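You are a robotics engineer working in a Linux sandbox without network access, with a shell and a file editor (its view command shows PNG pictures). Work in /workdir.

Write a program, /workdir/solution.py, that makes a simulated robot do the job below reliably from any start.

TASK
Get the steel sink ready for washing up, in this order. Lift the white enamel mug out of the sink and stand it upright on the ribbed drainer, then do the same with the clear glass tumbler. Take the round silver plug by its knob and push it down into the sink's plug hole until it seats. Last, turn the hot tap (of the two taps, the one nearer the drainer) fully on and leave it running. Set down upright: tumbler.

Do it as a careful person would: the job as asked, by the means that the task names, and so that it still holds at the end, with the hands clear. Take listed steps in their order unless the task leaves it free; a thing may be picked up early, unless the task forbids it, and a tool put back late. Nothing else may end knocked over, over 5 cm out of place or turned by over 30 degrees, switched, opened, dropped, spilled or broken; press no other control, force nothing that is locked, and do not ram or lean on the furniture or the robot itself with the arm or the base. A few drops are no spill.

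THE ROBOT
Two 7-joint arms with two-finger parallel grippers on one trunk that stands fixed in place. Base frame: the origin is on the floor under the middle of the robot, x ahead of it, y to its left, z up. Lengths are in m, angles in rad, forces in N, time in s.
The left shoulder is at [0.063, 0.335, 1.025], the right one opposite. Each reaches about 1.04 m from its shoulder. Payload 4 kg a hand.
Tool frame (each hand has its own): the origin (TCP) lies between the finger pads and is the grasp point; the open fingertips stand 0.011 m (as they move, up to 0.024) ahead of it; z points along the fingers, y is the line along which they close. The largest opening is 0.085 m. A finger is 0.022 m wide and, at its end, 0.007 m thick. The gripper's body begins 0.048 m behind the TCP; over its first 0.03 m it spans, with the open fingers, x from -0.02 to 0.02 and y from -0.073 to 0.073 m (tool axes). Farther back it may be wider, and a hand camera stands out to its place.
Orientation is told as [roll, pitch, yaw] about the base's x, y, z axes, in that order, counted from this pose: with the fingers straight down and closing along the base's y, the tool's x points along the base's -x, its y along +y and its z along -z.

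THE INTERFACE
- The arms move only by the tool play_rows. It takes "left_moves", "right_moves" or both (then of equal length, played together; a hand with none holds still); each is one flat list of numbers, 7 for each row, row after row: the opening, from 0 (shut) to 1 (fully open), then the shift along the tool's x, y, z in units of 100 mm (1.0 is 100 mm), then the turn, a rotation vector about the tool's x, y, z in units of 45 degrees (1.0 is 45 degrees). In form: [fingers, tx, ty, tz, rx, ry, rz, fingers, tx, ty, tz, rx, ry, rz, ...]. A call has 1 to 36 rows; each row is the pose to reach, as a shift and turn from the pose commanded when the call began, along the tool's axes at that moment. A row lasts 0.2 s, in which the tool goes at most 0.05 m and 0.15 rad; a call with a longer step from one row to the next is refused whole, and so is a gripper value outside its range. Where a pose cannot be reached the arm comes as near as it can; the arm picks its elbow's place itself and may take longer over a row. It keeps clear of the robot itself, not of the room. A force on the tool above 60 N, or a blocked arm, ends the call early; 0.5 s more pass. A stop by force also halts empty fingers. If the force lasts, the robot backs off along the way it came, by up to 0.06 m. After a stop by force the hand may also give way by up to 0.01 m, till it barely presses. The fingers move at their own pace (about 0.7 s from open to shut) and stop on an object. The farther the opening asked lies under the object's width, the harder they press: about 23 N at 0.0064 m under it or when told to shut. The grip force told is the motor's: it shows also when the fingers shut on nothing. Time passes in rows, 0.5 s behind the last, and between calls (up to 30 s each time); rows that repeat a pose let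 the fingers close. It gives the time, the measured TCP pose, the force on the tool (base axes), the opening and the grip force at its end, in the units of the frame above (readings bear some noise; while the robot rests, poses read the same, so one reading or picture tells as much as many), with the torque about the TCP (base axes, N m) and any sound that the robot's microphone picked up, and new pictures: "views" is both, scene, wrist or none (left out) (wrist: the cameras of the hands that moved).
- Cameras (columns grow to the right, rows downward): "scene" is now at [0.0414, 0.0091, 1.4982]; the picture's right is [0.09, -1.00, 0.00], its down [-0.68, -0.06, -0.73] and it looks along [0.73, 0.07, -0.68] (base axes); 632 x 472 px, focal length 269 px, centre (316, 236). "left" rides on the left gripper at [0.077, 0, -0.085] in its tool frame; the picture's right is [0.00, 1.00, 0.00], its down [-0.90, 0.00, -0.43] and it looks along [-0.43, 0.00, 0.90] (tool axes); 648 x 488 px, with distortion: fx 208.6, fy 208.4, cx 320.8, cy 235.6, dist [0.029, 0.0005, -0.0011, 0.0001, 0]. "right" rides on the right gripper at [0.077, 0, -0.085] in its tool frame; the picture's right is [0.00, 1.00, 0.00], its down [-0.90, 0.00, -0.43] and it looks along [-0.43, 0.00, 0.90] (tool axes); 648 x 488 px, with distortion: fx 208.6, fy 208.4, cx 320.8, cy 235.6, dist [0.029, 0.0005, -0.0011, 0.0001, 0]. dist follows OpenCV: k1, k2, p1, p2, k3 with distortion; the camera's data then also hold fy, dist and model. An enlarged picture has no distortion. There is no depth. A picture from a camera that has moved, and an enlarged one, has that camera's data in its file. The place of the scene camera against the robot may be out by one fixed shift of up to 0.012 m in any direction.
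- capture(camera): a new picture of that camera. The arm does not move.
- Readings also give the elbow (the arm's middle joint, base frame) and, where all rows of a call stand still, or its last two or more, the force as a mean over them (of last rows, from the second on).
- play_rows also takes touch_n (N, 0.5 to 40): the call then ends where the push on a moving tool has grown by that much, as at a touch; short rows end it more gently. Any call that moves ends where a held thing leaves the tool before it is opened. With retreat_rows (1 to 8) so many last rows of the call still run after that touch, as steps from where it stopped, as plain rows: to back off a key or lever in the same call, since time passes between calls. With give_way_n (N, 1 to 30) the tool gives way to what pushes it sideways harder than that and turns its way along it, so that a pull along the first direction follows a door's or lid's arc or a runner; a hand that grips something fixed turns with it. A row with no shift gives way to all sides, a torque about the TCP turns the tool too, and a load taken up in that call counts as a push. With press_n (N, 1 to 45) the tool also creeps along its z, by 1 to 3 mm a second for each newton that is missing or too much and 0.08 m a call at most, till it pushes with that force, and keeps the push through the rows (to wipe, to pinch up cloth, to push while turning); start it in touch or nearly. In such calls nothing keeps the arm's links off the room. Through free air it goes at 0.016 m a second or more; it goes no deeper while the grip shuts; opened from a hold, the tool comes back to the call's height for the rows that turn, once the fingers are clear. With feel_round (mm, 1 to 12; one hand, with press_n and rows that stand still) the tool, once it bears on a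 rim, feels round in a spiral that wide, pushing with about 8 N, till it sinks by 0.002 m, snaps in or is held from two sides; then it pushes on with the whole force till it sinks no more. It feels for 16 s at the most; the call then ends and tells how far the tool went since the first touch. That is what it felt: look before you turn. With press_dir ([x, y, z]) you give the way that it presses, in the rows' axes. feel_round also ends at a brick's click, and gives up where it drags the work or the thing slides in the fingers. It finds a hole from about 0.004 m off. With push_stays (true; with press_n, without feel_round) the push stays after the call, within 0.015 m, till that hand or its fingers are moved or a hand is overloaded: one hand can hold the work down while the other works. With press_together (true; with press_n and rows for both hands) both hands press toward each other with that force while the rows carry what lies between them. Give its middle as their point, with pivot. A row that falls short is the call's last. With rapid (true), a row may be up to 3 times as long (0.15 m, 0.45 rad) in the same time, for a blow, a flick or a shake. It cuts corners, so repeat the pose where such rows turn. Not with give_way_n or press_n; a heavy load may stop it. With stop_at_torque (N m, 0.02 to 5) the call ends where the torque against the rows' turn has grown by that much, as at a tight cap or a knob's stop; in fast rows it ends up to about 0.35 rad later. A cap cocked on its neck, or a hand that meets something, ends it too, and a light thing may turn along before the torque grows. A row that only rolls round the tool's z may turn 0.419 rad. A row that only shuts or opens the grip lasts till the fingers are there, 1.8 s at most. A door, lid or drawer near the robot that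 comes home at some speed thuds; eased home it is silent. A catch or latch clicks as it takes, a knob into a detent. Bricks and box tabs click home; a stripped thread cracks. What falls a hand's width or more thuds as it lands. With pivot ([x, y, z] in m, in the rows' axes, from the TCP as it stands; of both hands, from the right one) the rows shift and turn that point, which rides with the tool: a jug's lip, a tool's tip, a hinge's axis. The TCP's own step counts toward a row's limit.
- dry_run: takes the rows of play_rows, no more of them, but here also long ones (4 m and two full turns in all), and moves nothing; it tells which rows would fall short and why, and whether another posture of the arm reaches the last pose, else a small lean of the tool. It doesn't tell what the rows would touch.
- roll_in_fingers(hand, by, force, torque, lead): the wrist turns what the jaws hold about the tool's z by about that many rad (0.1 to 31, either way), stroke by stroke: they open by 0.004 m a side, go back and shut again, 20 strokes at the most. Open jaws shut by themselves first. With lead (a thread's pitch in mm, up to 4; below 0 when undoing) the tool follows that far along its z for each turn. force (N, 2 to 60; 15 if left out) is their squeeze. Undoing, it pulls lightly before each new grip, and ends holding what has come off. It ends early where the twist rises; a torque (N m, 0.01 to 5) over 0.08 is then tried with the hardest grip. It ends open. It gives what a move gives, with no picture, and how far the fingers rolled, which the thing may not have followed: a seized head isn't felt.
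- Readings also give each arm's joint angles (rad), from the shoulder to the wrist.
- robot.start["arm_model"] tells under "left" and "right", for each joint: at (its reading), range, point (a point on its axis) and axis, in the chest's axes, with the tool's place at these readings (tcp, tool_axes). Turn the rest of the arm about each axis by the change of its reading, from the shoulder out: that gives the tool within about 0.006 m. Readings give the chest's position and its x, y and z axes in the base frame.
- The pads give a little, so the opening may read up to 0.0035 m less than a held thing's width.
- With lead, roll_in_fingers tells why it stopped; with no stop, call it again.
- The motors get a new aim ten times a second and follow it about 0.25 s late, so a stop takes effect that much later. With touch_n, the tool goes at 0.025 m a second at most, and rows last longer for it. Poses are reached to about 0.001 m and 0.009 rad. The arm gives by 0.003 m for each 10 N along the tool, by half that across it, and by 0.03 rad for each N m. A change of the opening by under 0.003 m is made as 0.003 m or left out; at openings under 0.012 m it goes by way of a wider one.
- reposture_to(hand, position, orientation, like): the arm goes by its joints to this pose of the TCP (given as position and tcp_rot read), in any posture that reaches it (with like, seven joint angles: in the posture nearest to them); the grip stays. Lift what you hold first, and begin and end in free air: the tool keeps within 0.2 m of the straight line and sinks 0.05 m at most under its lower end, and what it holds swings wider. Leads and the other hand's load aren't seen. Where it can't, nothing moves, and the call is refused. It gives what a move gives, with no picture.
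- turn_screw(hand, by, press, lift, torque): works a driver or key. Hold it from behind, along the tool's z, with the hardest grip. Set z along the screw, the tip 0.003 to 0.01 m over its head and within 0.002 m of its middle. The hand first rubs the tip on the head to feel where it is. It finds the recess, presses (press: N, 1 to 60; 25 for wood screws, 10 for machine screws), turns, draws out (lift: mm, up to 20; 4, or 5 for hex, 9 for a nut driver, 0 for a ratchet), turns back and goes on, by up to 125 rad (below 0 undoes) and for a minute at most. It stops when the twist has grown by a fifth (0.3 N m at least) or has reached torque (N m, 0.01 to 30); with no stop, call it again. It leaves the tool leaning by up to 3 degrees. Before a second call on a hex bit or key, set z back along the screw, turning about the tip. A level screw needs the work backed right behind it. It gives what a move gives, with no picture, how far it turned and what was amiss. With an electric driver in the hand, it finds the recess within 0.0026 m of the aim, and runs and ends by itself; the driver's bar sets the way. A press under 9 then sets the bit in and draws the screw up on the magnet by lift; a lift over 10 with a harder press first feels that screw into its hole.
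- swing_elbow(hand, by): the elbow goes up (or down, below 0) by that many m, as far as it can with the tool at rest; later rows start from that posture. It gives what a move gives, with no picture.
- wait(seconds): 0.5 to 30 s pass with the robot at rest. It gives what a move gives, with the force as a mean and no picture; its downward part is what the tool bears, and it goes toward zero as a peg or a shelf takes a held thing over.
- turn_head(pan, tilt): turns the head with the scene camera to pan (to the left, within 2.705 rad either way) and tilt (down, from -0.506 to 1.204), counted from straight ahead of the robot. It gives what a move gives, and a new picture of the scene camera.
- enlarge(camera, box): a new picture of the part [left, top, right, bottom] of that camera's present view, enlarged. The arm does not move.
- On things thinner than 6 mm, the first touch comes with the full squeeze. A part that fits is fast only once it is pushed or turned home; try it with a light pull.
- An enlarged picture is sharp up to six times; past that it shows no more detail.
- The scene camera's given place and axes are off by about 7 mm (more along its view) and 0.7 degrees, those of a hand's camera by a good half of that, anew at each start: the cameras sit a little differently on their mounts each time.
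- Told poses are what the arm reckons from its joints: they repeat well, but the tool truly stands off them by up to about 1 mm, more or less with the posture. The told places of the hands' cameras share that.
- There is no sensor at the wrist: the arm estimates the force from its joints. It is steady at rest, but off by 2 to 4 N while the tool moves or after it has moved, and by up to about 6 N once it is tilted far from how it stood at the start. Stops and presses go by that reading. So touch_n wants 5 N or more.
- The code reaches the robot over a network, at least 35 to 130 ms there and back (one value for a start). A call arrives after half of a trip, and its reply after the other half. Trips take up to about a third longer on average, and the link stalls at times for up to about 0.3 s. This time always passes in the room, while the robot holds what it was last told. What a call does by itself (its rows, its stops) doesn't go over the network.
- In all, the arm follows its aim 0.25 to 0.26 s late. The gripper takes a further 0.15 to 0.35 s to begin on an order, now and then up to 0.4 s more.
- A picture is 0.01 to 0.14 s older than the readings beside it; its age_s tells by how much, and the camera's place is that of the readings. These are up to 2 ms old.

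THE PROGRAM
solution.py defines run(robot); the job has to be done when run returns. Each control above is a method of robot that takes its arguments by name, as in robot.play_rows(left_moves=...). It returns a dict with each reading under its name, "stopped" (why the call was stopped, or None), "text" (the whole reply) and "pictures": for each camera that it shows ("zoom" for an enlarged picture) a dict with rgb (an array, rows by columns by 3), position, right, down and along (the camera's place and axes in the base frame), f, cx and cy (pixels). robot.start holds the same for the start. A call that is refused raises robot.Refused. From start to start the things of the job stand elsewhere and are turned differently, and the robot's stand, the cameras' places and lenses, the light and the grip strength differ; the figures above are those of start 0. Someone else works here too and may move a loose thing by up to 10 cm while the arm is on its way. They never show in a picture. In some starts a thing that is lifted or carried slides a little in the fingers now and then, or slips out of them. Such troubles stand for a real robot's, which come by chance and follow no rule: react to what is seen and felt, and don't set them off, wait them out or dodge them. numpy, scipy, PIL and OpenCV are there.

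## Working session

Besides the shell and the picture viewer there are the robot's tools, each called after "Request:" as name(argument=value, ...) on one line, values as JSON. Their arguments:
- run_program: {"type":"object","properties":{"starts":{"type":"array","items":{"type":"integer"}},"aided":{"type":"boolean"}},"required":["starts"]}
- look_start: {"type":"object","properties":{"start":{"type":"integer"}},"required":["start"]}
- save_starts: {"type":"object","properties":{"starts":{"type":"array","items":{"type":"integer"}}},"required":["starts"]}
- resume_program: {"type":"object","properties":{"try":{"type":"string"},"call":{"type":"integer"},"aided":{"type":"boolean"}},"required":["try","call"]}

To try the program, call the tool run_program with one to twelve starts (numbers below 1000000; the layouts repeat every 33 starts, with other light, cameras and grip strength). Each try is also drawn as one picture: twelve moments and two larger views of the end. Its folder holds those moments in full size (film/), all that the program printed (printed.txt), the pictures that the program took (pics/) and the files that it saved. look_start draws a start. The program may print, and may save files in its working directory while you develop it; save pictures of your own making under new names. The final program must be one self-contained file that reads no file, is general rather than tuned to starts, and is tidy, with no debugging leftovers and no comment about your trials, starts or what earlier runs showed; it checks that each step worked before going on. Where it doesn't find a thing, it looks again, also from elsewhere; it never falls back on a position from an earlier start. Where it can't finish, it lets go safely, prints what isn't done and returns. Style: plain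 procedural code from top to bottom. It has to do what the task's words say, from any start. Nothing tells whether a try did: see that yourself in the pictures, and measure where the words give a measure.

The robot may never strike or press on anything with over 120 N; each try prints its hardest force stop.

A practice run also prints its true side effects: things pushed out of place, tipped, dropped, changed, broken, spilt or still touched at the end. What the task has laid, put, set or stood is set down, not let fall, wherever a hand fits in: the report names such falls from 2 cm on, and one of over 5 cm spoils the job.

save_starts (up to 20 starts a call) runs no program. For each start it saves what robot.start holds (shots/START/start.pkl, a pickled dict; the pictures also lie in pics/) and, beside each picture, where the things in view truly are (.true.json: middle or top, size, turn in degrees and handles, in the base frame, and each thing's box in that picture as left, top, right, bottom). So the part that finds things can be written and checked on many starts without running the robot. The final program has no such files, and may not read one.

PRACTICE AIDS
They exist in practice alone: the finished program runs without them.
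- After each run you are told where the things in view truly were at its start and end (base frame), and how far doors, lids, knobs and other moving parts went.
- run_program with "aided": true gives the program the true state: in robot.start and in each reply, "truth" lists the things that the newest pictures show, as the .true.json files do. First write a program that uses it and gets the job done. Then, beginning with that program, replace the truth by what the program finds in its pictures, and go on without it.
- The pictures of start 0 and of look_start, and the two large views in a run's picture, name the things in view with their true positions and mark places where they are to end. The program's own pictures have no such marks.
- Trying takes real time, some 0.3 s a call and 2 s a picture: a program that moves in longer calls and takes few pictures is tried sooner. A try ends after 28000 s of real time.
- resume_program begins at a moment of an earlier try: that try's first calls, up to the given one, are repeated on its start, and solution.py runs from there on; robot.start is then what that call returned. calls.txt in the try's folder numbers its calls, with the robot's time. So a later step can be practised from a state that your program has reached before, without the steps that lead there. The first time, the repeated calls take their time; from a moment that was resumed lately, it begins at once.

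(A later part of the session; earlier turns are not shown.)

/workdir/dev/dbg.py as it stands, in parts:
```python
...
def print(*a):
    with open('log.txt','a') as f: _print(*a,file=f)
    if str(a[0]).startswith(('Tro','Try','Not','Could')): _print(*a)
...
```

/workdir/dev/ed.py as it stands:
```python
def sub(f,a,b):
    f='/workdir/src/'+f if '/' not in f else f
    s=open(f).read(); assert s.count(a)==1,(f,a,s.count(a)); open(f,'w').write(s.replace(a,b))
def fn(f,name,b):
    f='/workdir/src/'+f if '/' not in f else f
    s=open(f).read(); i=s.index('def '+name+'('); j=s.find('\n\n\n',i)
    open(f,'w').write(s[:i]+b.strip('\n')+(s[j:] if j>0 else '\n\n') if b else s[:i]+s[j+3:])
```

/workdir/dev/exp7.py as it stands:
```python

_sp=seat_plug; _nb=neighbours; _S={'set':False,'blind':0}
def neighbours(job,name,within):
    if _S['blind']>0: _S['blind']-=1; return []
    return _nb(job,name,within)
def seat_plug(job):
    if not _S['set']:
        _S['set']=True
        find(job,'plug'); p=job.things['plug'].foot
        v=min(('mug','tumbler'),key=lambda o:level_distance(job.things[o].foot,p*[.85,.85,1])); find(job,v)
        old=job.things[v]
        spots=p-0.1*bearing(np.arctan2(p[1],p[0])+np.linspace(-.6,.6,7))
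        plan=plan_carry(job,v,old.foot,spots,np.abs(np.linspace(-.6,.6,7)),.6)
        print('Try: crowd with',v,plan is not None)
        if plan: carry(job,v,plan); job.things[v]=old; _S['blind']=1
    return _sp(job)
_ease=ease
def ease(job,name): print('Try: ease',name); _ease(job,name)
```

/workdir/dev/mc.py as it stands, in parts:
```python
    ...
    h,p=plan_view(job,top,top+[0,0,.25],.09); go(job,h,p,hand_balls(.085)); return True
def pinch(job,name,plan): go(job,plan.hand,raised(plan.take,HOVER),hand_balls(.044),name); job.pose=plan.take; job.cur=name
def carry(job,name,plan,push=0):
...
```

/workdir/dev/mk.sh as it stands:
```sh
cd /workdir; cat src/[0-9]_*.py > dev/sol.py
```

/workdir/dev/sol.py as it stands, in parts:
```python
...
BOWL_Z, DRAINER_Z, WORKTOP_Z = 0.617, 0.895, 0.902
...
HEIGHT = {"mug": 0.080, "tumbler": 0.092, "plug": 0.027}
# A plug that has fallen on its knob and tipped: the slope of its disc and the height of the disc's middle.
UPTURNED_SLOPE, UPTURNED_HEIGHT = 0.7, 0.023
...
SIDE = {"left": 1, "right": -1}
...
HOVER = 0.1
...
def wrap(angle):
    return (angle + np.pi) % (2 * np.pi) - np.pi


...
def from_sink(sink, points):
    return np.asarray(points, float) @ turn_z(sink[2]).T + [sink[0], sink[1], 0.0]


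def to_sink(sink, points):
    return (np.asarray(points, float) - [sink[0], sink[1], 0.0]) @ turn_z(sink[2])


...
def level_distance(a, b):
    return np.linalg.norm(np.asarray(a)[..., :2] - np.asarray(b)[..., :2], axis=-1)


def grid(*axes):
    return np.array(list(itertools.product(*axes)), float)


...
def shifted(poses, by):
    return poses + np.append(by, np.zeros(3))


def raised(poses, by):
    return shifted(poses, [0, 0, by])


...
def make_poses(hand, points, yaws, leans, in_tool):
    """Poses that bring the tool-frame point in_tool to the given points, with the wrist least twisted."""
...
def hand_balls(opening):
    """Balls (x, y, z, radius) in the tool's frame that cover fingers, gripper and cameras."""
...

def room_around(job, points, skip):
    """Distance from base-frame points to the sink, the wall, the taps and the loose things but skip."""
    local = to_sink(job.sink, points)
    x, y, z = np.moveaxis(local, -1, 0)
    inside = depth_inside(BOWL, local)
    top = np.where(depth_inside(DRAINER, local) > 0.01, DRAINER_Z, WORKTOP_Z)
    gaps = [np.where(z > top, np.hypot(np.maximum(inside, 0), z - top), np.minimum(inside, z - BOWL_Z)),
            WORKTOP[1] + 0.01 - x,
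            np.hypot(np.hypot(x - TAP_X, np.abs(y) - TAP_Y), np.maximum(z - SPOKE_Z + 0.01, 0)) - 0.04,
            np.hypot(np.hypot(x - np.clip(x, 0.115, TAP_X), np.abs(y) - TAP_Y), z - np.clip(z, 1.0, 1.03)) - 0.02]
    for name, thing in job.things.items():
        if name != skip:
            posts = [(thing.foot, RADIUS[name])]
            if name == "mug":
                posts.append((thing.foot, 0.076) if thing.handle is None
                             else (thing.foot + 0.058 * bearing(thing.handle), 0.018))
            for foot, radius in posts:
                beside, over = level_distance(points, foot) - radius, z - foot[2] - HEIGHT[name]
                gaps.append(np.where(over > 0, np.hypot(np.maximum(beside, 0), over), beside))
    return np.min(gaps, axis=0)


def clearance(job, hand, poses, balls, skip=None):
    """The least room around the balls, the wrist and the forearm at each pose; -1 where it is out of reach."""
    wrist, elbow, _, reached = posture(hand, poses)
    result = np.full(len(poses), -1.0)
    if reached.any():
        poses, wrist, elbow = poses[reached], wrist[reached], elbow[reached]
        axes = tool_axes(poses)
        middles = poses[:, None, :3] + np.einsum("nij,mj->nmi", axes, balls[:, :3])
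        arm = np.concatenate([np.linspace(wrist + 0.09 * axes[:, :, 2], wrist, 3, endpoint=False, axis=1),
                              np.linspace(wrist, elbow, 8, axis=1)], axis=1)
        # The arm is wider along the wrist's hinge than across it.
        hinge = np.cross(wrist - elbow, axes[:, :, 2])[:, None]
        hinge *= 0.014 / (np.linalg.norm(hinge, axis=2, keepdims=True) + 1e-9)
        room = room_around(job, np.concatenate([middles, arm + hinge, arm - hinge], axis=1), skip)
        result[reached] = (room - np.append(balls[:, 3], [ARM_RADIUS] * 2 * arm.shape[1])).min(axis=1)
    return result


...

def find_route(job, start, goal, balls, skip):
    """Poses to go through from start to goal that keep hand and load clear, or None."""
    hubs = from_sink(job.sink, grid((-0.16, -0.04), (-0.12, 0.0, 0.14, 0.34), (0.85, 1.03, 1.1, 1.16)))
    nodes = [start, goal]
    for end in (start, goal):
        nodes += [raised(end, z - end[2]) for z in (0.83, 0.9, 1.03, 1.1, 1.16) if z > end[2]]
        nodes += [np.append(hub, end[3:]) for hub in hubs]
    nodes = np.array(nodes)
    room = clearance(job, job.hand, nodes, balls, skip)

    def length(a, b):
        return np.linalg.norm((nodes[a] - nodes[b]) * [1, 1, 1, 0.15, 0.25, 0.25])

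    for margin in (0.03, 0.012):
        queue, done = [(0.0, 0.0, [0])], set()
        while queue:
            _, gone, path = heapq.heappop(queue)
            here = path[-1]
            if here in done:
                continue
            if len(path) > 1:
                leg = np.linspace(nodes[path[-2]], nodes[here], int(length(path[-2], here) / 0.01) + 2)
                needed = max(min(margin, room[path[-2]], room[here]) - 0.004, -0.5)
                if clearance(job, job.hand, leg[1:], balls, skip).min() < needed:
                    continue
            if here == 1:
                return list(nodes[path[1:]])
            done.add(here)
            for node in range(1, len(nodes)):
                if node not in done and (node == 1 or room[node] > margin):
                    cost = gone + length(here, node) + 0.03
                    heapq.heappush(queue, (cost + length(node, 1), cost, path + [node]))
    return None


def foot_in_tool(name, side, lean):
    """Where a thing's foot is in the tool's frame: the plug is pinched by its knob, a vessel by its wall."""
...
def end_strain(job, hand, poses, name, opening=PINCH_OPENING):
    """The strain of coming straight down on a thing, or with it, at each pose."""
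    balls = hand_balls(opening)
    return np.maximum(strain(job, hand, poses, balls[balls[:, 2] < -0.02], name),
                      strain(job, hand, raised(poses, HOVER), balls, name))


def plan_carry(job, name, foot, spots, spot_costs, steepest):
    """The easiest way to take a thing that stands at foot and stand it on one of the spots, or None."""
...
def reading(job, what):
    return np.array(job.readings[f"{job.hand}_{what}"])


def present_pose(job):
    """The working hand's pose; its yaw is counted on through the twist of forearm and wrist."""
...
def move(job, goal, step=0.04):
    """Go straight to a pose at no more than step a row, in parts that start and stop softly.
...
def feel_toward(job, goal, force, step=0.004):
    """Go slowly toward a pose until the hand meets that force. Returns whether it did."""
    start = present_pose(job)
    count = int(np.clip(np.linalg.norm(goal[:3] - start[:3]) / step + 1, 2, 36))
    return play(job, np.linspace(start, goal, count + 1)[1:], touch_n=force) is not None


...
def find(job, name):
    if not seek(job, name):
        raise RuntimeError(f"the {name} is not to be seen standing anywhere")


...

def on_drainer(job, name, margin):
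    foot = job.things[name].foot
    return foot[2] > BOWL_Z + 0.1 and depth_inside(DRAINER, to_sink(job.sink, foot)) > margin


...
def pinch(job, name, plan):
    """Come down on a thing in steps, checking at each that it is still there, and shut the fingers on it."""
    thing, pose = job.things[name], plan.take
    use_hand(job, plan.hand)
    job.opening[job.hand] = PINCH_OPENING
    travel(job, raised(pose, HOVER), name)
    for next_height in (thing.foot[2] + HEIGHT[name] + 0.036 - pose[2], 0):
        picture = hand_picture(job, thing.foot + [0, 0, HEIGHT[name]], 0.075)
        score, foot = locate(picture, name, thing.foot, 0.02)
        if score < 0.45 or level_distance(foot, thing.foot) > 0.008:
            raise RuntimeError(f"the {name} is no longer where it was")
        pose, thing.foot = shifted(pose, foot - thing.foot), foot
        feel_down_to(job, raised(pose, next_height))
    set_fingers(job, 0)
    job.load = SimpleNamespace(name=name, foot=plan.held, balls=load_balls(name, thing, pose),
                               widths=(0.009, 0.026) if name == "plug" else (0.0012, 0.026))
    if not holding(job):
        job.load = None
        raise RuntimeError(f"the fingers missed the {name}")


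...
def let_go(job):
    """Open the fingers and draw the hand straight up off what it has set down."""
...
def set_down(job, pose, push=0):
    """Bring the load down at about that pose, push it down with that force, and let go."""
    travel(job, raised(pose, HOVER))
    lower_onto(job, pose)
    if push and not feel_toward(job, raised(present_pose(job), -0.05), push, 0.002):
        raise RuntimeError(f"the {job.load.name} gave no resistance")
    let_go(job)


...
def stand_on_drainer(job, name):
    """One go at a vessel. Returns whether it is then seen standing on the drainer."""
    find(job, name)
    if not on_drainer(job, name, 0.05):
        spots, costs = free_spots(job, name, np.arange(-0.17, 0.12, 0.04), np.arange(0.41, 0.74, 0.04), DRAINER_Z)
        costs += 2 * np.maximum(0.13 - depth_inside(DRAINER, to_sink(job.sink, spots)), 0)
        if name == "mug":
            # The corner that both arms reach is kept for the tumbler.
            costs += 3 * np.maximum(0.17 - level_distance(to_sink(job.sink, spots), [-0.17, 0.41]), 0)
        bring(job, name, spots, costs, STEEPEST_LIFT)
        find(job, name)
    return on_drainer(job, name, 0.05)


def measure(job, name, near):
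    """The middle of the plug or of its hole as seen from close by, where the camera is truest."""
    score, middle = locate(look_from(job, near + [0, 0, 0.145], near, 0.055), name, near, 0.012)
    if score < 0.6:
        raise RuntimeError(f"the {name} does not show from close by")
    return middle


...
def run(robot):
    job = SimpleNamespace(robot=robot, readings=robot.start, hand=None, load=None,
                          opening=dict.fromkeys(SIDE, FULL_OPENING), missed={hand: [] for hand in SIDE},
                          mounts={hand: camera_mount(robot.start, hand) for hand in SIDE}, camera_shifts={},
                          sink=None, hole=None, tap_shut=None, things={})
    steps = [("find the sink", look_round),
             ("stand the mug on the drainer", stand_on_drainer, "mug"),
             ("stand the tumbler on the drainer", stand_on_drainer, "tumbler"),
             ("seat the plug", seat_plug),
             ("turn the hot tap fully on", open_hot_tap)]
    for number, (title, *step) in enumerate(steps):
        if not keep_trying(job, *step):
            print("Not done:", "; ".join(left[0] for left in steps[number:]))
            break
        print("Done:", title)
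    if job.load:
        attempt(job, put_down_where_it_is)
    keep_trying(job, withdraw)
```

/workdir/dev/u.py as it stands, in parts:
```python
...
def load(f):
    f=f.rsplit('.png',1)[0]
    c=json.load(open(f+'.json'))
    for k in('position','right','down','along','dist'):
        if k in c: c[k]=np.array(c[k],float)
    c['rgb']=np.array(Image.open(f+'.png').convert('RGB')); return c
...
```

```bash
cd /workdir; sed -n '/Try: crowd/,$p' runs/033_start22/log.txt | grep -vE "fit_upturned|is_look|knob_is|use_hand" | cut -c1-300 | head -60
```

```text
Try: crowd with tumbler True
  216 locate pic#106 tumbler [0.5559 0.23   0.895 ] 0.02 -> (0.7358, [0.5569 0.2319 0.895 ]) ERR [-0.1 -0.1  0. ] tilt 0 yaw -134.0
  218 feel_toward [ 0.5634  0.2683  1.023  -0.1745  0.      0.    ] 7 0.005 -> False at [ 0.5636  0.2678  1.0233 -0.1696 -0.005   0.002 ] F [-0.6  0.3  2.2] w 0.0448 el 1.395 q [-0.1  1.4  0.1]
  218 locate pic#108 tumbler [0.5569 0.2319 0.895 ] 0.02 -> (0.7306, [0.5567 0.2314 0.895 ]) ERR [-0.3 -0.6  0. ] tilt 0 yaw -134.0
  222 feel_toward [ 0.5632  0.2678  0.947  -0.1745  0.      0.    ] 7 0.005 -> False at [ 0.5632  0.2681  0.9466 -0.1776  0.005  -0.002 ] F [-1.4 -0.2  0.9] w 0.0448 el 1.3842 q [-0.1  1.1  0.1]
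  223 set_fingers 0 -> None at [ 0.5632  0.2671  0.9486 -0.1776  0.005  -0.012 ] F [-0.6 -1.5  3.7] w 0.0052 el 1.385 q [-0.1  1.2  0.1]
    carry 111 225 [0.5633, 0.2677, 0.9878] 0.0052 20.4
    carry 113 227 [0.5627, 0.2676, 1.0481] 0.0052 20.2
    carry 114 230 [0.6626, 0.2144, 1.047] 0.0052 20.4
    carry 115 237 [0.6635, 0.2148, 0.949] 0.0052 20.5
  237 feel_toward [0.6627 0.2151 0.932  0.3491 0.     0.    ] 6 0.003 -> True at [ 0.6635  0.2148  0.949   0.3566  0.003  -0.009 ] F [-1.3  0.3  0.7] w 0.0052 el 1.3151 q [-0.2  1.4 -0.4]
    carry 116 238 [0.6627, 0.2148, 0.9483] 0.038 0.1
  238 set_fingers 0.038 -> None at [ 0.6627  0.2148  0.9483  0.3556  0.003  -0.002 ] F [0.  1.5 0.6] w 0.038 el 1.3149 q [-0.2  1.4 -0.5]
  241 feel_toward [ 0.6635  0.2148  0.989   0.3566  0.003  -0.009 ] 20 0.005 -> False at [ 0.6641  0.215   0.9898  0.3556  0.003  -0.002 ] F [-0.6  0.5  0.6] w 0.038 el 1.3187 q [-0.2  1.5 -0.5]
  ! call 120 ['stopped in row 8 (left hand): the arm was blocked (hand on something outside); the commanded pose is now the measured one']
Trouble: stopped in row 8 (left hand): the arm was blocked (hand on something outside); the commanded pose is now the measured one.
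  248 set_fingers 0.044 -> None at [ 0.7133  0.0563  0.9462 -0.0976  0.234   0.267 ] F [-3.4 13.2 19.5] w 0.0508 el 1.2421 q [ 0.1  1.4 -0.4]
  ! call 122 ['heard: crash', 'stopped in row 5 (left hand): the arm was blocked (hand on something outside); the commanded pose is now the measured one']
Trouble: stopped in row 5 (left hand): the arm was blocked (hand on something outside); the commanded pose is now the measured one.
  251 set_fingers 0.044 -> None at [ 0.7115  0.0243  0.9202 -0.3176  0.278   0.361 ] F [-1.3  1.4  1.4] w 0.0444 el 1.2498 q [ 0.3  1.3 -0.4]
  255 set_fingers 0.085 -> None at [ 0.6566 -0.1813  0.7587 -0.0016  0.447  -0.002 ] F [-1.8  1.1  1.5] w 0.0852 el 1.1569 q [ 0.1  0.9 -0.9]
  255 locate pic#126 plug hole [ 0.7294 -0.1806  0.617 ] 0.04 -> (1.012, [ 0.7299 -0.1782  0.617 ]) ERR [-0.1 -0.2 -0. ] tilt None yaw -90.0
  274 locate pic#133 plug hole [ 0.7299 -0.1782  0.617 ] 0.012 -> (0.9154, [ 0.7295 -0.1777  0.617 ]) ERR [-0.5  0.3 -0. ] tilt None yaw -90.0
  288 locate pic#138 plug [0.7719 0.2061 0.895 ] 0.03 -> (0.8345, [0.7719 0.2066 0.895 ]) ERR [-0.1 -0.4  0.5] tilt 0 yaw 174.0
  288 inspect plug [0.7719 0.2061 0.895 ] -> True {foot=[0.7719 0.2066 0.895 ] handle=None}
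  288 plan_carry plug [0.7719 0.2066 0.895 ] [[ 0.7295 -0.1777  0.617 ]] [0.] 0.3 -> None 
  288 plan_carry plug [0.7719 0.2066 0.895 ] arr(8, 3) [0.0667 0.0645 0.059  0.0627 0.0663 0.0628 0.0579 0.0662] 1.05 -> {cost=0.4429 hand=left held=[-0.0077  0.      0.0349] take=[ 0.769   0.2071  0.9306 -0.1745  0.3     0.    ] put=[ 0.6774 -0.0294  0.6526 -0.3491  0.3     0.    ] spot=[ 0.6801 -0
  290 locate pic#141 plug [0.7719 0.2066 0.895 ] 0.02 -> (0.7912, [0.7719 0.2059 0.895 ]) ERR [-0.1 -1.1  0.5] tilt 0 yaw 174.0
  294 feel_toward [ 0.769   0.2064  0.958  -0.1745  0.3     0.    ] 7 0.005 -> False at [ 0.7694  0.2055  0.9581 -0.1816  0.295  -0.002 ] F [-1.7  0.8  1.9] w 0.0444 el 1.2991 q [-0.1  1.1  0.1]
  294 locate pic#143 plug [0.7719 0.2059 0.895 ] 0.02 -> (0.7839, [0.7719 0.2059 0.895 ]) ERR [-0.1 -1.1  0.5] tilt 0 yaw 174.0
  296 feel_toward [ 0.769   0.2064  0.9306 -0.1745  0.3     0.    ] 7 0.005 -> False at [ 0.7689  0.2061  0.9304 -0.1726  0.302   0.003 ] F [-1.   0.   1.7] w 0.0444 el 1.2959 q [-0.1  1.   0.1]
  297 set_fingers 0 -> None at [ 0.7688  0.2063  0.9304 -0.1746  0.302   0.003 ] F [-0.9 -0.1  1.9] w 0.02 el 1.2959 q [-0.1  1.   0.1]
    carry 146 299 [0.7688, 0.2064, 0.9702] 0.02 21.4
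    carry 147 301 [0.7684, 0.2065, 1.0309] 0.02 20.9
    carry 148 304 [0.6771, -0.0295, 1.0306] 0.02 22.1
    carry 149 307 [0.6769, -0.0289, 0.752] 0.02 21.8
    carry 150 314 [0.6775, -0.0294, 0.6609] 0.02 22.3
  314 feel_toward [ 0.6774 -0.0294  0.6376 -0.3491  0.3     0.    ] 6 0.003 -> True at [ 0.6775 -0.0294  0.6609 -0.3486  0.298   0.005 ] F [-0.4  0.2  1. ] w 0.02 el 1.1699 q [-0.1  0.5 -0.2]
    carry 151 316 [0.677, -0.029, 0.6608] 0.02 21.6
  316 feel_toward [ 0.6774 -0.0294  0.6376 -0.3491  0.3     0.    ] 6 0.003 -> True at [ 0.677  -0.029   0.6608 -0.3486  0.304   0.003 ] F [-1.9  1.2  0.8] w 0.02 el 1.1712 q [-0.1  0.5 -0.2]
    carry 152 317 [0.6771, -0.029, 0.6607] 0.038 0.1
  317 set_fingers 0.038 -> None at [ 0.6771 -0.029   0.6607 -0.3476  0.297  -0.002 ] F [-1.8  0.4  1.1] w 0.038 el 1.1699 q [-0.1  0.5 -0.2]
  319 feel_toward [ 0.677  -0.029   0.7008 -0.3486  0.304   0.003 ] 20 0.005 -> False at [ 0.6766 -0.0292  0.7009 -0.3486  0.304   0.003 ] F [-0.4  0.8  0.8] w 0.038 el 1.199 q [-0.1  0.6 -0.2]
  322 set_fingers 0.044 -> None at [ 0.6774 -0.0288  0.7613 -0.3486  0.304   0.003 ] F [-1.3  0.1  1.9] w 0.044 el 1.235 q [-0.1  0.7 -0.2]
  326 set_fingers 0.085 -> None at [ 0.6024 -0.03    0.8083 -0.0106 -0.002   0.007 ] F [-1.2  0.9  0.6] w 0.0852 el 1.2381 q [-0.2  1.2 -0.5]
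  326 locate pic#158 plug [ 0.6798 -0.03    0.617 ] 0.03 -> (0.9073, [ 0.6815 -0.0305  0.617 ]) ERR [-0.5 -0.5 -8.5] tilt 9 yaw 163.0
  326 inspect plug [ 0.6798 -0.03    0.617 ] -> True {foot=[ 0.6815 -0.0305  0.617 ] handle=None}
  326 plan_carry plug [ 0.6815 -0.0305  0.617 ] [[ 0.7295 -0.1777  0.617 ]] [0.] 0.3 -> {cost=0.06624 hand=right held=[-0.     0.     0.035] take=[ 0.6815 -0.0305  0.652   0.5236  0.      0.    ] put=[ 0.7295 -0.1777  0.652   0.3491  0.      0.    ] spot=[ 0.7295 -0.1777  0.617 ]} 
  344 locate pic#166 plug [ 0.6815 -0.0305  0.617 ] 0.02 -> (0.9754, [ 0.6806 -0.0305  0.617 ]) ERR [-1.4 -0.5 -8.5] tilt 9 yaw 163.0
  348 feel_toward [ 0.6806 -0.0305  0.68    0.5236  0.      0.    ] 7 0.005 -> False at [ 0.6813 -0.0305  0.6797  0.5236 -0.003  -0.002 ] F [-0.1 -1.6 -0.1] w 0.0444 el 1.1269 q [0.  1.1 0.1]
  348 locate pic#168 plug [ 0.6806 -0.0305  0.617 ] 0.02 -> (0.8388, [ 0.68   -0.0319  0.617 ]) ERR [-2.  -1.9 -8.5] tilt 9 yaw 163.0
  350 feel_toward [ 0.68   -0.0319  0.652   0.5236  0.      0.    ] 7 0.005 -> False at [ 0.68   -0.0313  0.6539  0.5236 -0.      0.007 ] F [-1.8 -1.9  2.4] w 0.0444 el 1.1131 q [0.  1.1 0.1]
  352 set_fingers 0 -> None at [ 0.6809 -0.0308  0.6564  0.5236  0.012   0.003 ] F [-2.2 -2.2  4.9] w 0.0204 el 1.1171 q [0.  1.1 0.1]
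    carry 171 354 [0.6793, -0.0315, 0.6921] 0.0204 21.6
    carry 172 356 [0.6821, -0.0309, 0.7565] 0.0204 22.0
    carry 173 358 [0.7287, -0.1781, 0.752] 0.0204 21.5
    carry 174 366 [0.7297, -0.1775, 0.648] 0.0204 21.9
  366 feel_toward [ 0.7295 -0.1777  0.637   0.3491  0.      0.    ] 6 0.003 -> True at [ 0.7297 -0.1775  0.648   0.3496 -0.002   0.004 ] F [-0.6 -1.9  0.7] w 0.0204 el 1.1091 q [-0.   1.1  0.1]
    carry 175 369 [0.7288, -0.1774, 0.6481] 0.0204 21.9
  369 feel_toward [ 0.7297 -0.1775  0.598   0.3496 -0.002   0.004 ] 40 0.002 -> True at [ 0.7288 -0.1774  0.6481  0.3496 -0.002   0.004 ] F [-1.5 -1.9  3.9] w 0.0204 el 1.1101 q [-0.   1.1  0.1]
```

View /workdir/runs/033_start22/film.png

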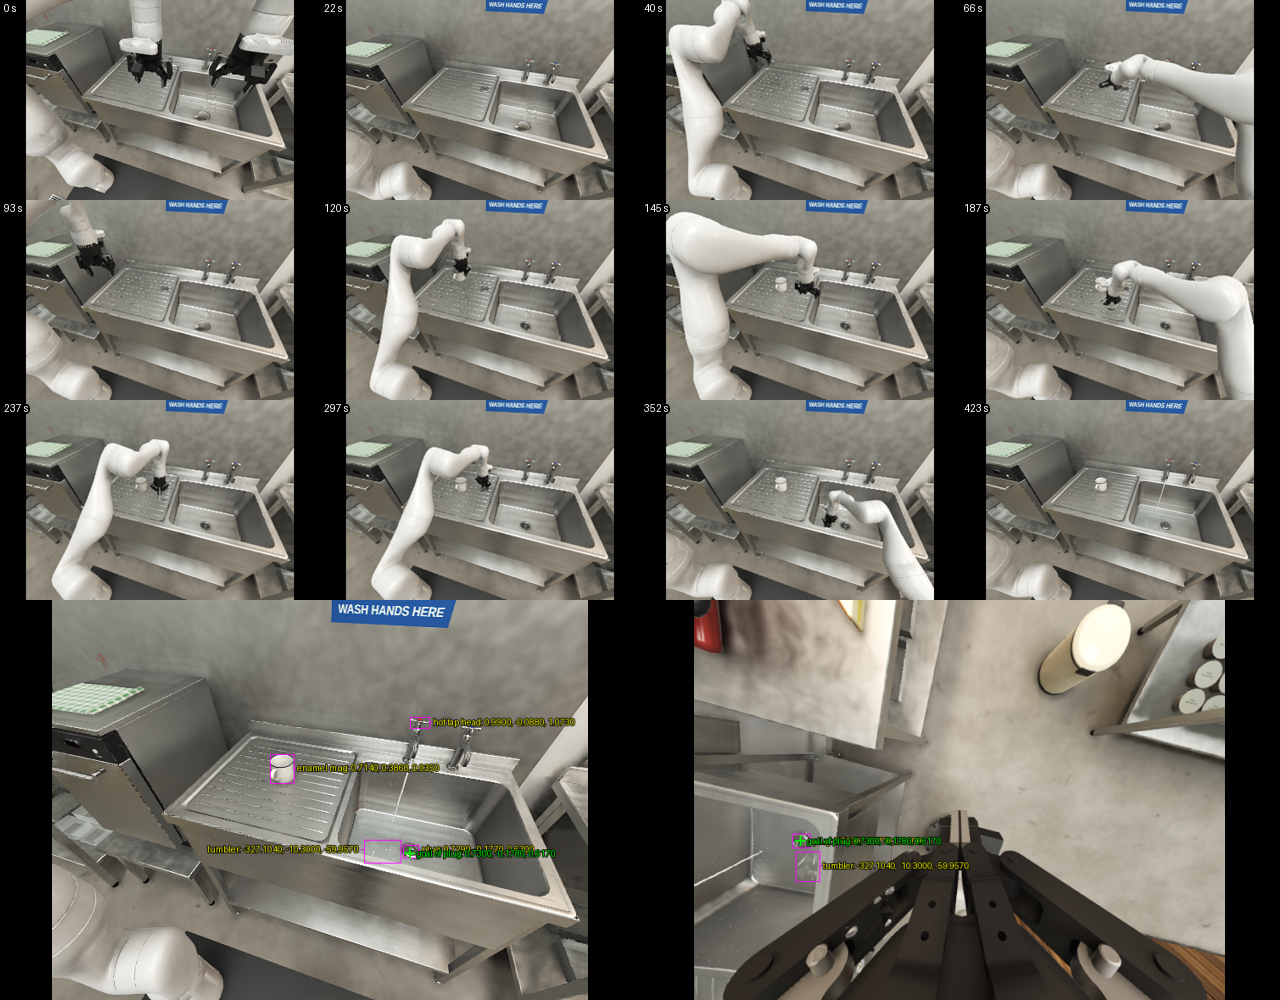

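```bash
cd /workdir && python3 - <<'E'
import sys; sys.path.insert(0,'dev')
from ed import *
f='3_plan.py'
sub('0_head.py','''# A plug that has fallen''','''# How far someone else may have moved a loose thing since it was last seen.
STRAY = 0.1
# A plug that has fallen''')
sub(f,'''def room_around(job, points, skip):
    """Distance from base-frame points to the sink, the wall, the taps and the loose things but skip."""''','''def room_around(job, points, skip, stray=0.0):
    """Distance from base-frame points to the sink, the wall, the taps and the loose things but skip,
    wherever those may be within stray of their last places."""''')
sub(f,'''level_distance(points, foot) - radius, z''','''level_distance(points, foot) - radius - stray, z''')
sub(f,'''def clearance(job, hand, poses, balls, skip=None):''','''def clearance(job, hand, poses, balls, skip=None, stray=0.0):''')
sub(f,'''arm - hinge], axis=1), skip)''','''arm - hinge], axis=1), skip, stray)''')
fn(f,'find_route','''
def find_route(job, start, goal, balls, skip):
    """Poses to go through from start to goal that keep hand and load clear, or None."""
    hubs = from_sink(job.sink, grid((-0.16, -0.04), (-0.12, 0.0, 0.14, 0.34), (0.85, 1.03, 1.1, 1.16)))
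    nodes = [start, goal]
    for end in (start, goal):
        nodes += [raised(end, z - end[2]) for z in (0.83, 0.9, 1.03, 1.1, 1.16) if z > end[2]]
        nodes += [np.append(hub, end[3:]) for hub in hubs]
    nodes = np.array(nodes)
    room = clearance(job, job.hand, nodes, balls, skip)

    def length(a, b):
        return np.linalg.norm((nodes[a] - nodes[b]) * [1, 1, 1, 0.15, 0.25, 0.25])

    def is_clear(a, b, margin, stray):
        leg = np.linspace(nodes[a], nodes[b], int(length(a, b) / 0.01) + 2)
        rooms = clearance(job, job.hand, leg, balls, skip, stray)
        return rooms[1:].min() > max(min(margin, rooms[0], rooms[-1]) - 0.004, -0.5)

    for margin, strays in ((0.03, (0, STRAY)), (0.012, (0, STRAY)), (0.012, (0,))):
        queue, done = [(0.0, 0.0, [0])], set()
        while queue:
            _, gone, path = heapq.heappop(queue)
            here = path[-1]
            if here in done or (here and not all(is_clear(*path[-2:], margin, stray) for stray in strays)):
                continue
            if here == 1:
                return list(nodes[path[1:]])
            done.add(here)
            for node in range(1, len(nodes)):
                if node not in done and (node == 1 or room[node] > margin):
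                    cost = gone + length(here, node) + 0.03
                    heapq.heappush(queue, (cost + length(node, 1), cost, path + [node]))
    return None
''')
fn('4_move.py','travel','''
def travel(job, goal):
    """Go to a pose by a clear route, with whatever the hand holds."""
    balls = hand_balls(max(job.opening[job.hand], float(reading(job, "grip_width"))))
    if job.load:
        balls = np.vstack([balls, job.load.balls])
    route = find_route(job, present_pose(job), goal, balls, job.load and job.load.name)
    if route is None:
        raise RuntimeError("there is no clear way for the hand")
    for pose in route:
        move(job, pose, 0.025 if job.load else 0.04)
''')
f='6_task.py'
sub(f,'travel(job, raised(pose, HOVER), name)','travel(job, raised(pose, HOVER))')
sub(f,'''             ("turn the hot tap''','''             ("see that both still stand on the drainer", keep_on_drainer),
             ("turn the hot tap''')
sub(f,'''def measure(job''','''def keep_on_drainer(job):
    return stand_on_drainer(job, "mug") and stand_on_drainer(job, "tumbler")


def measure(job''')
sub(f,'''"see that both still stand on the drainer"''','''"see that mug and tumbler still stand on the drainer"''')
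sub(f,'if not on_drainer(job, name, 0.05):','if not on_drainer(job, name):')
sub(f,'return on_drainer(job, name, 0.05)','return on_drainer(job, name)')
sub('5_look.py','def on_drainer(job, name, margin):','def on_drainer(job, name, margin=0.035):')
sub('/workdir/dev/mc.py',"hand_balls(.044),name)","hand_balls(.044))")
E
sh dev/build.sh dbg; awk 'length>120{print FILENAME": "FNR}' src/*.py
cp dev/sol.py /tmp/sol_keep.py; sed -i 's/^                return list(nodes\[path\[1:\]\])/                job.log.append("" if margin>.02 else f"ROUTE{len(strays)}"); return list(nodes[path[1:]])/' dev/sol.py
time (python3 dev/mc.py "range(0,5)" "range(0,33,2)" > /tmp/mc1a.txt & python3 dev/mc.py "range(0,5)" "range(1,33,2)" > /tmp/mc1b.txt; wait); cat /tmp/mc1a.txt /tmp/mc1b.txt > /tmp/mc1.txt; grep -c ^ok /tmp/mc1.txt; grep ROUTE /tmp/mc1.txt | tr -s ' ' | cut -c1-200 | head -30; grep FAIL /tmp/mc1.txt | cut -c1-300; sh dev/mk.sh
```

```text
165
ok 0 0 mR1.3 tR0.1 ROUTE1 tL0.1 ROUTE1 pL0.1 pR0.1
ok 0 6 mR1.0 tR0.6 ROUTE1 pL0.2 ROUTE1 pR0.1
ok 0 10 mL0.2 tR0.5 ROUTE1 pL0.1 pR0.1
ok 0 16 mL0.3 tR0.7 ROUTE1 pL0.1 pR0.1
ok 0 28 mL0.1 tR0.7 ROUTE1 pL0.1 pR0.1
ok 1 0 *m[-0.011 -0.088] mR1.3 *t[-0.096 -0.134] tR0.1 ROUTE1 tL0.1 *p[0.01 0.451] *m[-0.127 0.405] pL0.4 pR0.1
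ok 1 6 *m[0.118 0.132] mR0.9 *t[ 0.134 -0.085] tR1.3 *p[-0.131 0.654] *t[-0.192 0.385] ROUTE1 pL0.2 ROUTE1 pR0.1
ok 1 10 *m[-0.105 0.066] mL0.3 *t[-0. -0.091] tR0.6 *p[-0.194 0.69 ] *t[-0.127 0.424] ROUTE2 pL0.1 pR0.1
ok 1 16 *m[-0.028 0.151] mL0.4 *t[-0.063 -0.208] tR0.5 *p[-0.21 0.653] *m[0.085 0.544] ROUTE1 pL0.1 pR0.1
ok 1 20 *m[0.054 0.019] mR0.9 *t[-0.22 0.091] tL0.4 *p[-0.116 0.601] *m[-0.065 0.404] ROUTE1 pL0.2 ROUTE1 pR0.1
ok 1 24 *m[ 0.117 -0.007] mR1.0 *t[-0.149 -0.221] tR0.1 ROUTE1 tL0.1 *p[-0.007 0.507] *m[-0.156 0.458] pL0.3 pR0.1
ok 1 28 *m[-0.156 0.187] mL0.1 *t[-0.132 -0.184] tR0.7 *p[-0.08 0.496] *m[-0.09 0.647] ROUTE1 pL0.1 pR0.1
ok 2 6 *m[0.086 0.181] mR0.8 *t[ 0.028 -0.07 ] tR0.4 tL0.4 *p[-0.093 0.536] *t[0.012 0.642] ROUTE2 pL0.2 pR0.1
ok 2 10 *m[-0.171 0.026] mL0.4 *t[-0.034 -0.097] tR0.8 *p[-0.216 0.611] *m[-0.027 0.432] ROUTE1 pL0.1 pR0.1
ok 2 16 *m[-0.07 0.087] mL0.3 *t[-0.2 -0.209] tR1.0 *p[-0.158 0.591] *m[0.051 0.542] ROUTE1 pL0.1 pR0.1
ok 3 4 *m[0.092 0.053] mR1.2 *t[-0.093 -0.131] tR0.1 ROUTE2 tL0.1 *p[-0.126 0.446] *m[-0.014 0.442] pL0.2 pR0.1
ok 3 6 *m[0.145 0.155] mR0.9 *t[ 0.097 -0.191] tR0.6 *p[-0.093 0.525] *m[0.021 0.412] ROUTE1 pL0.2 ROUTE1 pR0.1
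ok 3 10 *m[-0.075 0.081] mL0.4 *t[-0.021 -0.128] tR0.6 *p[-0.187 0.672] *m[-0.079 0.525] ROUTE1 pL0.1 pR0.1
ok 3 16 *m[0.036 0.214] mL0.5 *t[-0.143 -0.214] tR0.6 *p[-0.19 0.569] *m[0.101 0.562] ROUTE1 pL0.1 pR0.1
ok 3 20 *m[ 0.054 -0.024] mR0.9 *t[-0.216 0.051] tL0.6 *p[-0.115 0.601] *m[-0.095 0.427] ROUTE1 pL0.2 ROUTE1 pR0.1
ok 3 24 *m[0.061 0.048] mR1.0 *t[-0.209 -0.223] tR0.5 ROUTE1 tL0.1 *p[0.127 0.517] *m[-0.172 0.379] pL0.7 pR0.1
ok 3 28 *m[-0.123 0.1 ] mL0.1 *t[-0.148 -0.213] tR0.8 *p[-0.047 0.569] *t[-0.122 0.397] ROUTE1 pL0.1 pR0.1
ok 4 6 *m[0.057 0.13 ] mR0.8 *t[ 0.151 -0.22 ] tR1.7 tL0.4 *p[-0.213 0.647] *t[-0.033 0.689] ROUTE2 pL0.2 ROUTE2 pR0.1
ok 0 5 mL0.2 tR0.6 ROUTE1 pL0.1 pR0.1
ok 0 9 mR1.2 tR0.8 ROUTE1 pL0.1 pR0.1
ok 0 17 ROUTE2 mL0.2 tR0.6 tL0.5 pL0.1 pR0.1
ok 0 21 mL0.6 tR1.0 ROUTE2 pL0.1 pR0.1
ok 0 27 mR0.9 tR0.2 ROUTE2 tL0.2 pR0.5
ok 1 9 *m[0.086 0.165] mL0.8 *t[0.078 0.014] tR0.8 *p[-0.164 0.546] *t[-0.071 0.4 ] ROUTE1 pL0.1 pR0.1
ok 1 21 *m[-0.013 0.144] mL0.4 *t[ 0.043 -0.154] tR0.8 *p[-0.164 0.476] *m[0.003 0.706] ROUTE2 pL0.1 pR0.1
real	1m50.317s
user	3m22.950s
sys	0m8.411s
```

```bash
cd /workdir && sed -i 's/^                return list(nodes\[path\[1:\]\])/                (margin<.02) and print(len(strays),job.hand,skip,start,goal,clearance(job,job.hand,nodes[:2],balls,skip,STRAY),room[:2],nodes[path[1:-1]],[clearance(job,job.hand,np.linspace(nodes[a],nodes[b],12),balls,skip,STRAY) for a,b in zip(path,path[1:])]); return list(nodes[path[1:]])/' dev/sol.py; python3 dev/mc.py [0] [0,6,10,5,17]; sh dev/mk.sh
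```

```text
1 left tumbler [ 0.576 -0.106  0.769 -0.698  0.     0.   ] [0.64  0.425 1.047 0.    0.    0.   ] [0.041 0.078] [0.063 0.09 ] [[ 0.576 -0.106  0.9   -0.698  0.     0.   ]
 [ 0.57   0.112  1.1   -0.698  0.     0.   ]] [array([0.041, 0.041, 0.041, 0.041, 0.041, 0.041, 0.041, 0.041, 0.041, 0.041, 0.041, 0.041]), array([ 0.041,  0.021,  0.001, -0.019, -0.038, -0.046, -0.028, -0.01 ,  0.008,  0.027,  0.045,  0.063]), array([0.063, 0.058, 0.053, 0.049, 0.044, 0.039, 0.034, 0.035, 0.045, 0.062, 0.072, 0.078])]
1 left plug [ 0.668  0.269  1.03  -0.175  0.     0.   ] [ 0.6   -0.078  0.752 -0.698  0.     0.   ] [0.002 0.039] [0.069 0.081] [[ 0.57   0.112  1.1   -0.175  0.     0.   ]
 [ 0.6   -0.078  0.83  -0.698  0.     0.   ]] [array([0.002, 0.008, 0.015, 0.021, 0.027, 0.034, 0.04 , 0.046, 0.053, 0.059, 0.066, 0.072]), array([ 0.072,  0.047,  0.023, -0.002, -0.026, -0.038, -0.021, -0.009, -0.004,  0.007,  0.024,  0.042]), array([0.042, 0.042, 0.042, 0.042, 0.042, 0.042, 0.042, 0.042, 0.041, 0.04 , 0.039, 0.039])]
ok   0 0 mR1.3 tR0.1 tL0.1 pL0.1 pR0.1
1 left plug [0.579 0.327 1.03  0.    0.075 0.   ] [ 0.599 -0.128  0.752 -0.698  0.075  0.   ] [0.028 0.053] [0.082 0.076] [[ 0.57   0.062  1.1    0.     0.075  0.   ]
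 [ 0.599 -0.128  0.83  -0.698  0.075  0.   ]] [array([0.028, 0.011, 0.004, 0.009, 0.015, 0.022, 0.028, 0.034, 0.041, 0.047, 0.053, 0.06 ]), array([ 0.06 ,  0.035,  0.011, -0.014, -0.031, -0.013, -0.002,  0.003,  0.011,  0.028,  0.046,  0.063]), array([0.063, 0.063, 0.063, 0.062, 0.06 , 0.058, 0.056, 0.055, 0.054, 0.054, 0.054, 0.053])]
1 left None [ 0.563 -0.128  0.809  0.     0.     0.   ] [0.42 0.42 1.2  0.25 0.1  0.  ] [0.044 0.232] [0.049 0.276] [[ 0.563 -0.128  0.83   0.     0.     0.   ]
 [ 0.57   0.062  1.1    0.     0.     0.   ]] [array([0.044, 0.044, 0.044, 0.044, 0.044, 0.044, 0.044, 0.044, 0.044, 0.044, 0.044, 0.044]), array([ 0.044,  0.027,  0.01 , -0.007, -0.024, -0.028, -0.041, -0.007,  0.017,  0.042,  0.066,  0.091]), array([0.091, 0.1  , 0.109, 0.118, 0.127, 0.136, 0.146, 0.155, 0.167, 0.184, 0.207, 0.232])]
ok   0 6 mR1.0 tR0.6 pL0.2 pR0.1
1 left plug [0.542 0.396 1.03  0.175 0.    0.   ] [ 0.6   -0.078  0.752 -0.698  0.     0.   ] [0.035 0.067] [0.082 0.081] [[ 0.57   0.112  1.1    0.175  0.     0.   ]
 [ 0.6   -0.078  0.83  -0.698  0.     0.   ]] [array([0.035, 0.025, 0.01 , 0.009, 0.015, 0.022, 0.028, 0.034, 0.041, 0.047, 0.054, 0.06 ]), array([ 0.06 ,  0.035,  0.011, -0.014, -0.031, -0.013, -0.001,  0.005,  0.016,  0.033,  0.051,  0.068]), array([0.068, 0.068, 0.068, 0.068, 0.068, 0.068, 0.068, 0.067, 0.067, 0.067, 0.067, 0.067])]
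ok   0 10 mL0.2 tR0.5 pL0.1 pR0.1
1 left plug [0.524 0.352 1.03  0.    0.    0.   ] [ 0.6   -0.078  0.752 -0.698  0.     0.   ] [0.008 0.067] [0.082 0.081] [[ 0.57   0.112  1.1    0.     0.     0.   ]
 [ 0.6   -0.078  0.83  -0.698  0.     0.   ]] [array([ 0.008, -0.001,  0.003,  0.009,  0.015,  0.022,  0.028,  0.034,  0.041,  0.047,  0.054,  0.06 ]), array([ 0.06 ,  0.035,  0.011, -0.014, -0.031, -0.013, -0.001,  0.006,  0.016,  0.033,  0.051,  0.068]), array([0.068, 0.068, 0.068, 0.068, 0.068, 0.068, 0.068, 0.067, 0.067, 0.067, 0.067, 0.067])]
ok   0 5 mL0.2 tR0.6 pL0.1 pR0.1
2 left mug [ 0.601 -0.039  0.757 -1.047  0.     0.   ] [0.6   0.341 1.035 0.    0.    0.   ] [0.022 0.075] [0.022 0.086] [[ 0.57  -0.088  0.85  -1.047  0.     0.   ]
 [ 0.57   0.112  1.1   -1.047  0.     0.   ]] [array([0.022, 0.026, 0.031, 0.035, 0.04 , 0.044, 0.049, 0.053, 0.058, 0.062, 0.065, 0.063]), array([0.063, 0.053, 0.035, 0.018, 0.011, 0.012, 0.019, 0.035, 0.055, 0.078, 0.101, 0.124]), array([0.124, 0.118, 0.112, 0.106, 0.1  , 0.094, 0.088, 0.082, 0.076, 0.072, 0.072, 0.075])]
ok   0 17 mL0.2 tR0.6 tL0.5 pL0.1 pR0.1
```

```bash
cd /workdir && python3 - <<'E'
import sys; sys.path.insert(0,'dev')
from ed import *
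f='3_plan.py'
sub(f,'for margin, strays in ((0.03, (0, STRAY)), (0.012, (0, STRAY)), (0.012, (0,))):','for margin, stray in ((0.03, STRAY), (0.03, STRAY / 2), (0.03, 0), (0.012, 0)):')
sub(f,'is_clear(*path[-2:], margin, stray) for stray in strays)','is_clear(*path[-2:], margin, by) for by in {0, stray})')
E
sh dev/build.sh dbg; sed -i 's/^                return list(nodes\[path\[1:\]\])/                job.log.append(f"R{margin}_{stray}"); return list(nodes[path[1:]])/' dev/sol.py
time (python3 dev/mc.py "range(0,3)" "range(0,33,2)" > /tmp/mc1a.txt & python3 dev/mc.py "range(0,3)" "range(1,33,2)" > /tmp/mc1b.txt; wait); cat /tmp/mc1a.txt /tmp/mc1b.txt > /tmp/mc1.txt; grep -c ^ok /tmp/mc1.txt; grep -oE " R0[0-9._]+" /tmp/mc1.txt | sort | uniq -c; grep FAIL /tmp/mc1.txt | cut -c1-300; sh dev/mk.sh;  cat dev/sol.py dev/exp7.py dev/dbg.py > solution.py
```

```text
99
      1  R0.012_0
      6  R0.03_0
     26  R0.03_0.05
   1815  R0.03_0.1
real	1m5.023s
user	2m1.171s
sys	0m4.987s
```

Request:
run_program(starts=[22,26,32], aided=true)

```text
start 22: the program ran to its end; ended at 415 s after 203 calls; force stops 0; side effects: none; picture: runs/034_start22/film.png
truly, at the start (base frame, m): enamel mug middle [0.662, -0.135, 0.657], turned 111.0 degrees; catering sink drainer top [0.725, 0.395, 0.895], turned -90.0 degrees; tumbler middle [0.829, -0.203, 0.663], turned 170.0 degrees; plug middle [0.772, 0.207, 0.908], turned 174.0 degrees; catering sink plug hole top [0.73, -0.178, 0.617], turned -90.0 degrees; hot tap head middle [0.99, -0.088, 1.073], turned to 0.0 degrees (shut 0.0, open 85.0)
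truly, at the end (base frame, m): enamel mug middle [0.72, 0.388, 0.935], turned 164.0 degrees; catering sink drainer top [0.725, 0.395, 0.895], turned -90.0 degrees; tumbler middle [0.629, 0.181, 0.941], turned -138.0 degrees; plug middle [0.729, -0.178, 0.63], turned 164.0 degrees; catering sink plug hole top [0.73, -0.178, 0.617], turned -90.0 degrees; hot tap head middle [0.99, -0.088, 1.073], turned to 85.0 degrees (shut 0.0, open 85.0)
truly, parts that move: hot tap head turns from 0 (shut) to 85 (open) degrees: 0 at the start, 0 to 85 on the way, 85 at the end; cold tap head turns from 0 (shut) to 85 (open) degrees: 0 at the start, 0 to 0 on the way, 0 at the end
Try: crowd with tumbler True
Trouble: the tumbler is no longer where it was.

start 26: the program ran to its end; ended at 378 s after 194 calls; force stops 0; side effects: none; picture: runs/034_start26/film.png
truly, at the start (base frame, m): enamel mug middle [0.597, -0.048, 0.657], turned 116.0 degrees; catering sink drainer top [0.725, 0.445, 0.895], turned -90.0 degrees; tumbler middle [0.82, -0.355, 0.663], turned -114.0 degrees; plug middle [0.739, 0.226, 0.908], turned -65.0 degrees; catering sink plug hole top [0.73, -0.128, 0.617], turned -90.0 degrees; hot tap head middle [0.99, -0.038, 1.073], turned to 0.0 degrees (shut 0.0, open 85.0)
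truly, at the end (base frame, m): enamel mug middle [0.625, 0.446, 0.935], turned 154.0 degrees; catering sink drainer top [0.725, 0.445, 0.895], turned -90.0 degrees; tumbler middle [0.558, 0.287, 0.941], turned -26.0 degrees; plug middle [0.731, -0.127, 0.63], turned -95.0 degrees; catering sink plug hole top [0.73, -0.128, 0.617], turned -90.0 degrees; hot tap head middle [0.99, -0.038, 1.073], turned to 85.0 degrees (shut 0.0, open 85.0)
truly, parts that move: hot tap head turns from 0 (shut) to 85 (open) degrees: 0 at the start, 0 to 85 on the way, 85 at the end; cold tap head turns from 0 (shut) to 85 (open) degrees: 0 at the start, 0 to 0 on the way, 0 at the end
Try: crowd with tumbler True

start 32: the program ran to its end; ended at 419 s after 205 calls; force stops 0; side effects: none; picture: runs/034_start32/film.png
truly, at the start (base frame, m): enamel mug middle [0.638, -0.092, 0.657], turned -114.0 degrees; catering sink drainer top [0.725, 0.345, 0.895], turned -90.0 degrees; tumbler middle [0.86, -0.389, 0.663], turned -29.0 degrees; plug middle [0.776, 0.21, 0.908], turned 163.0 degrees; catering sink plug hole top [0.73, -0.228, 0.617], turned -90.0 degrees; hot tap head middle [0.99, -0.138, 1.073], turned to 0.0 degrees (shut 0.0, open 85.0)
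truly, at the end (base frame, m): enamel mug middle [0.658, 0.374, 0.935], turned -20.0 degrees; catering sink drainer top [0.725, 0.345, 0.895], turned -90.0 degrees; tumbler middle [0.553, 0.17, 0.941], turned 27.0 degrees; plug middle [0.727, -0.229, 0.63], turned 157.0 degrees; catering sink plug hole top [0.73, -0.228, 0.617], turned -90.0 degrees; hot tap head middle [0.99, -0.138, 1.073], turned to 85.0 degrees (shut 0.0, open 85.0); glasswasher start button middle [0.482, 0.88, 1.061], slid to -0.0 (shut 0.0, open 0.002)
truly, parts that move: hot tap head turns from 0 (shut) to 85 (open) degrees: 0 at the start, 0 to 85 on the way, 85 at the end; glasswasher start button slides from 0 (shut) to 2 (open) mm: -0 at the start, -0 to -0 on the way, -0 at the end; cold tap head turns from 0 (shut) to 85 (open) degrees: 0 at the start, 0 to 0 on the way, 0 at the end
Try: crowd with tumbler True
Trouble: the tumbler has slid far down in the fingers.
```

```bash
cd /workdir && sed -n '/Try: crowd/,$p' runs/034_start26/log.txt | grep -E "Done|plan_carry|inspect" | cut -c1-200; cat > dev/exp8.py <<'E'

_sd=stand_on_drainer; _S8={}
def stand_on_drainer(job,name):
    for k in range(2):
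        if _S8.get(name,0)<2:
            _S8[name]=_S8.get(name,0)+1
            find(job,name); foot=job.things[name].foot; loc=to_sink(job.sink,foot)
            if loc[0]<0.03: continue
            goal=from_sink(job.sink,[min(.155,loc[0]+.1),np.clip(loc[1]*1.15,-.225,.225),BOWL_Z])
            if level_distance(goal,foot)<.01: continue
            plan=plan_carry(job,name,foot,foot[None],np.zeros(1),1.05); best=None
            yaws=np.radians(np.arange(0,360,10.))
            for lean,hand,side in itertools.product(np.arange(0,1.06,.075),SIDE,(-1,1)):
                held=foot_in_tool(name,side,lean); t=make_poses(hand,foot,yaws,lean,held)
                c=end_strain(job,hand,t,name)+end_strain(job,hand,shifted(t,goal-foot),name)+lean
                h=job.things[name].handle
                if h is not None: c+=np.where(np.abs(wrap(yaws+side*np.pi/2-h))<.8,np.inf,0)
                if best is None or c.min()<best.cost: best=SimpleNamespace(cost=c.min(),hand=hand,held=held,take=t[np.argmin(c)])
            print('Try: shove',name,loc.round(2),round(best.cost,2))
            if best.cost<99:
                pinch(job,name,best); feel_toward(job,shifted(present_pose(job),goal-foot+[0,0,.002]),12,.005); let_go(job)
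    return _sd(job,name)
E
sed -i "s/        _S\['set'\]=True//; s/        if plan: carry(job,v,plan); job.things\[v\]=old; _S\['blind'\]=1/&\n        _S['set']=True/" dev/exp7.py; cat dev/sol.py dev/exp7.py dev/exp8.py dev/dbg.py > solution.py; python3 -c "import solution"
```

```text
  245 inspect plug [0.7381 0.2274 0.895 ] -> True {foot=[0.7381 0.2274 0.895 ] handle=None}
  245 plan_carry plug [0.7381 0.2274 0.895 ] [[ 0.7298 -0.1262  0.617 ]] [0.] 0.3 -> {cost=0.588 hand=left held=[-0.0077  0.      0.0349] take=[ 0.7352  0.2279  0.9306 -0.1745  0.3     0.    ] put=[ 0
  284 inspect plug [ 0.7322 -0.1283  0.617 ] -> True {foot=[ 0.731  -0.1254  0.617 ] handle=None}
Done: seat the plug
  292 inspect mug [0.6375 0.4426 0.895 ] -> True {foot=[0.637  0.4424 0.895 ] handle=2.688}
  295 inspect tumbler [0.5503 0.2901 0.895 ] -> False {foot=[0.5503 0.2901 0.895 ] handle=None}
  302 inspect tumbler [0.6421 0.2034 0.895 ] -> True {foot=[0.6409 0.2037 0.895 ] handle=None}
  304 inspect mug [0.637  0.4424 0.895 ] -> True {foot=[0.6372 0.4422 0.895 ] handle=2.688}
  304 plan_carry tumbler [0.6409 0.2037 0.895 ] arr(38, 3) arr(38,) 0.6 -> {cost=0.1582 hand=left held=[0.    0.037 0.052] take=[ 0.6473  0.2402  0.947  -0.1745  0.      0.    ] put=[0.5574 0.3206 0.9
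  336 inspect tumbler [0.5575 0.2837 0.895 ] -> True {foot=[0.5567 0.2875 0.895 ] handle=None}
Done: see that mug and tumbler still stand on the drainer
Done: turn the hot tap fully on
```

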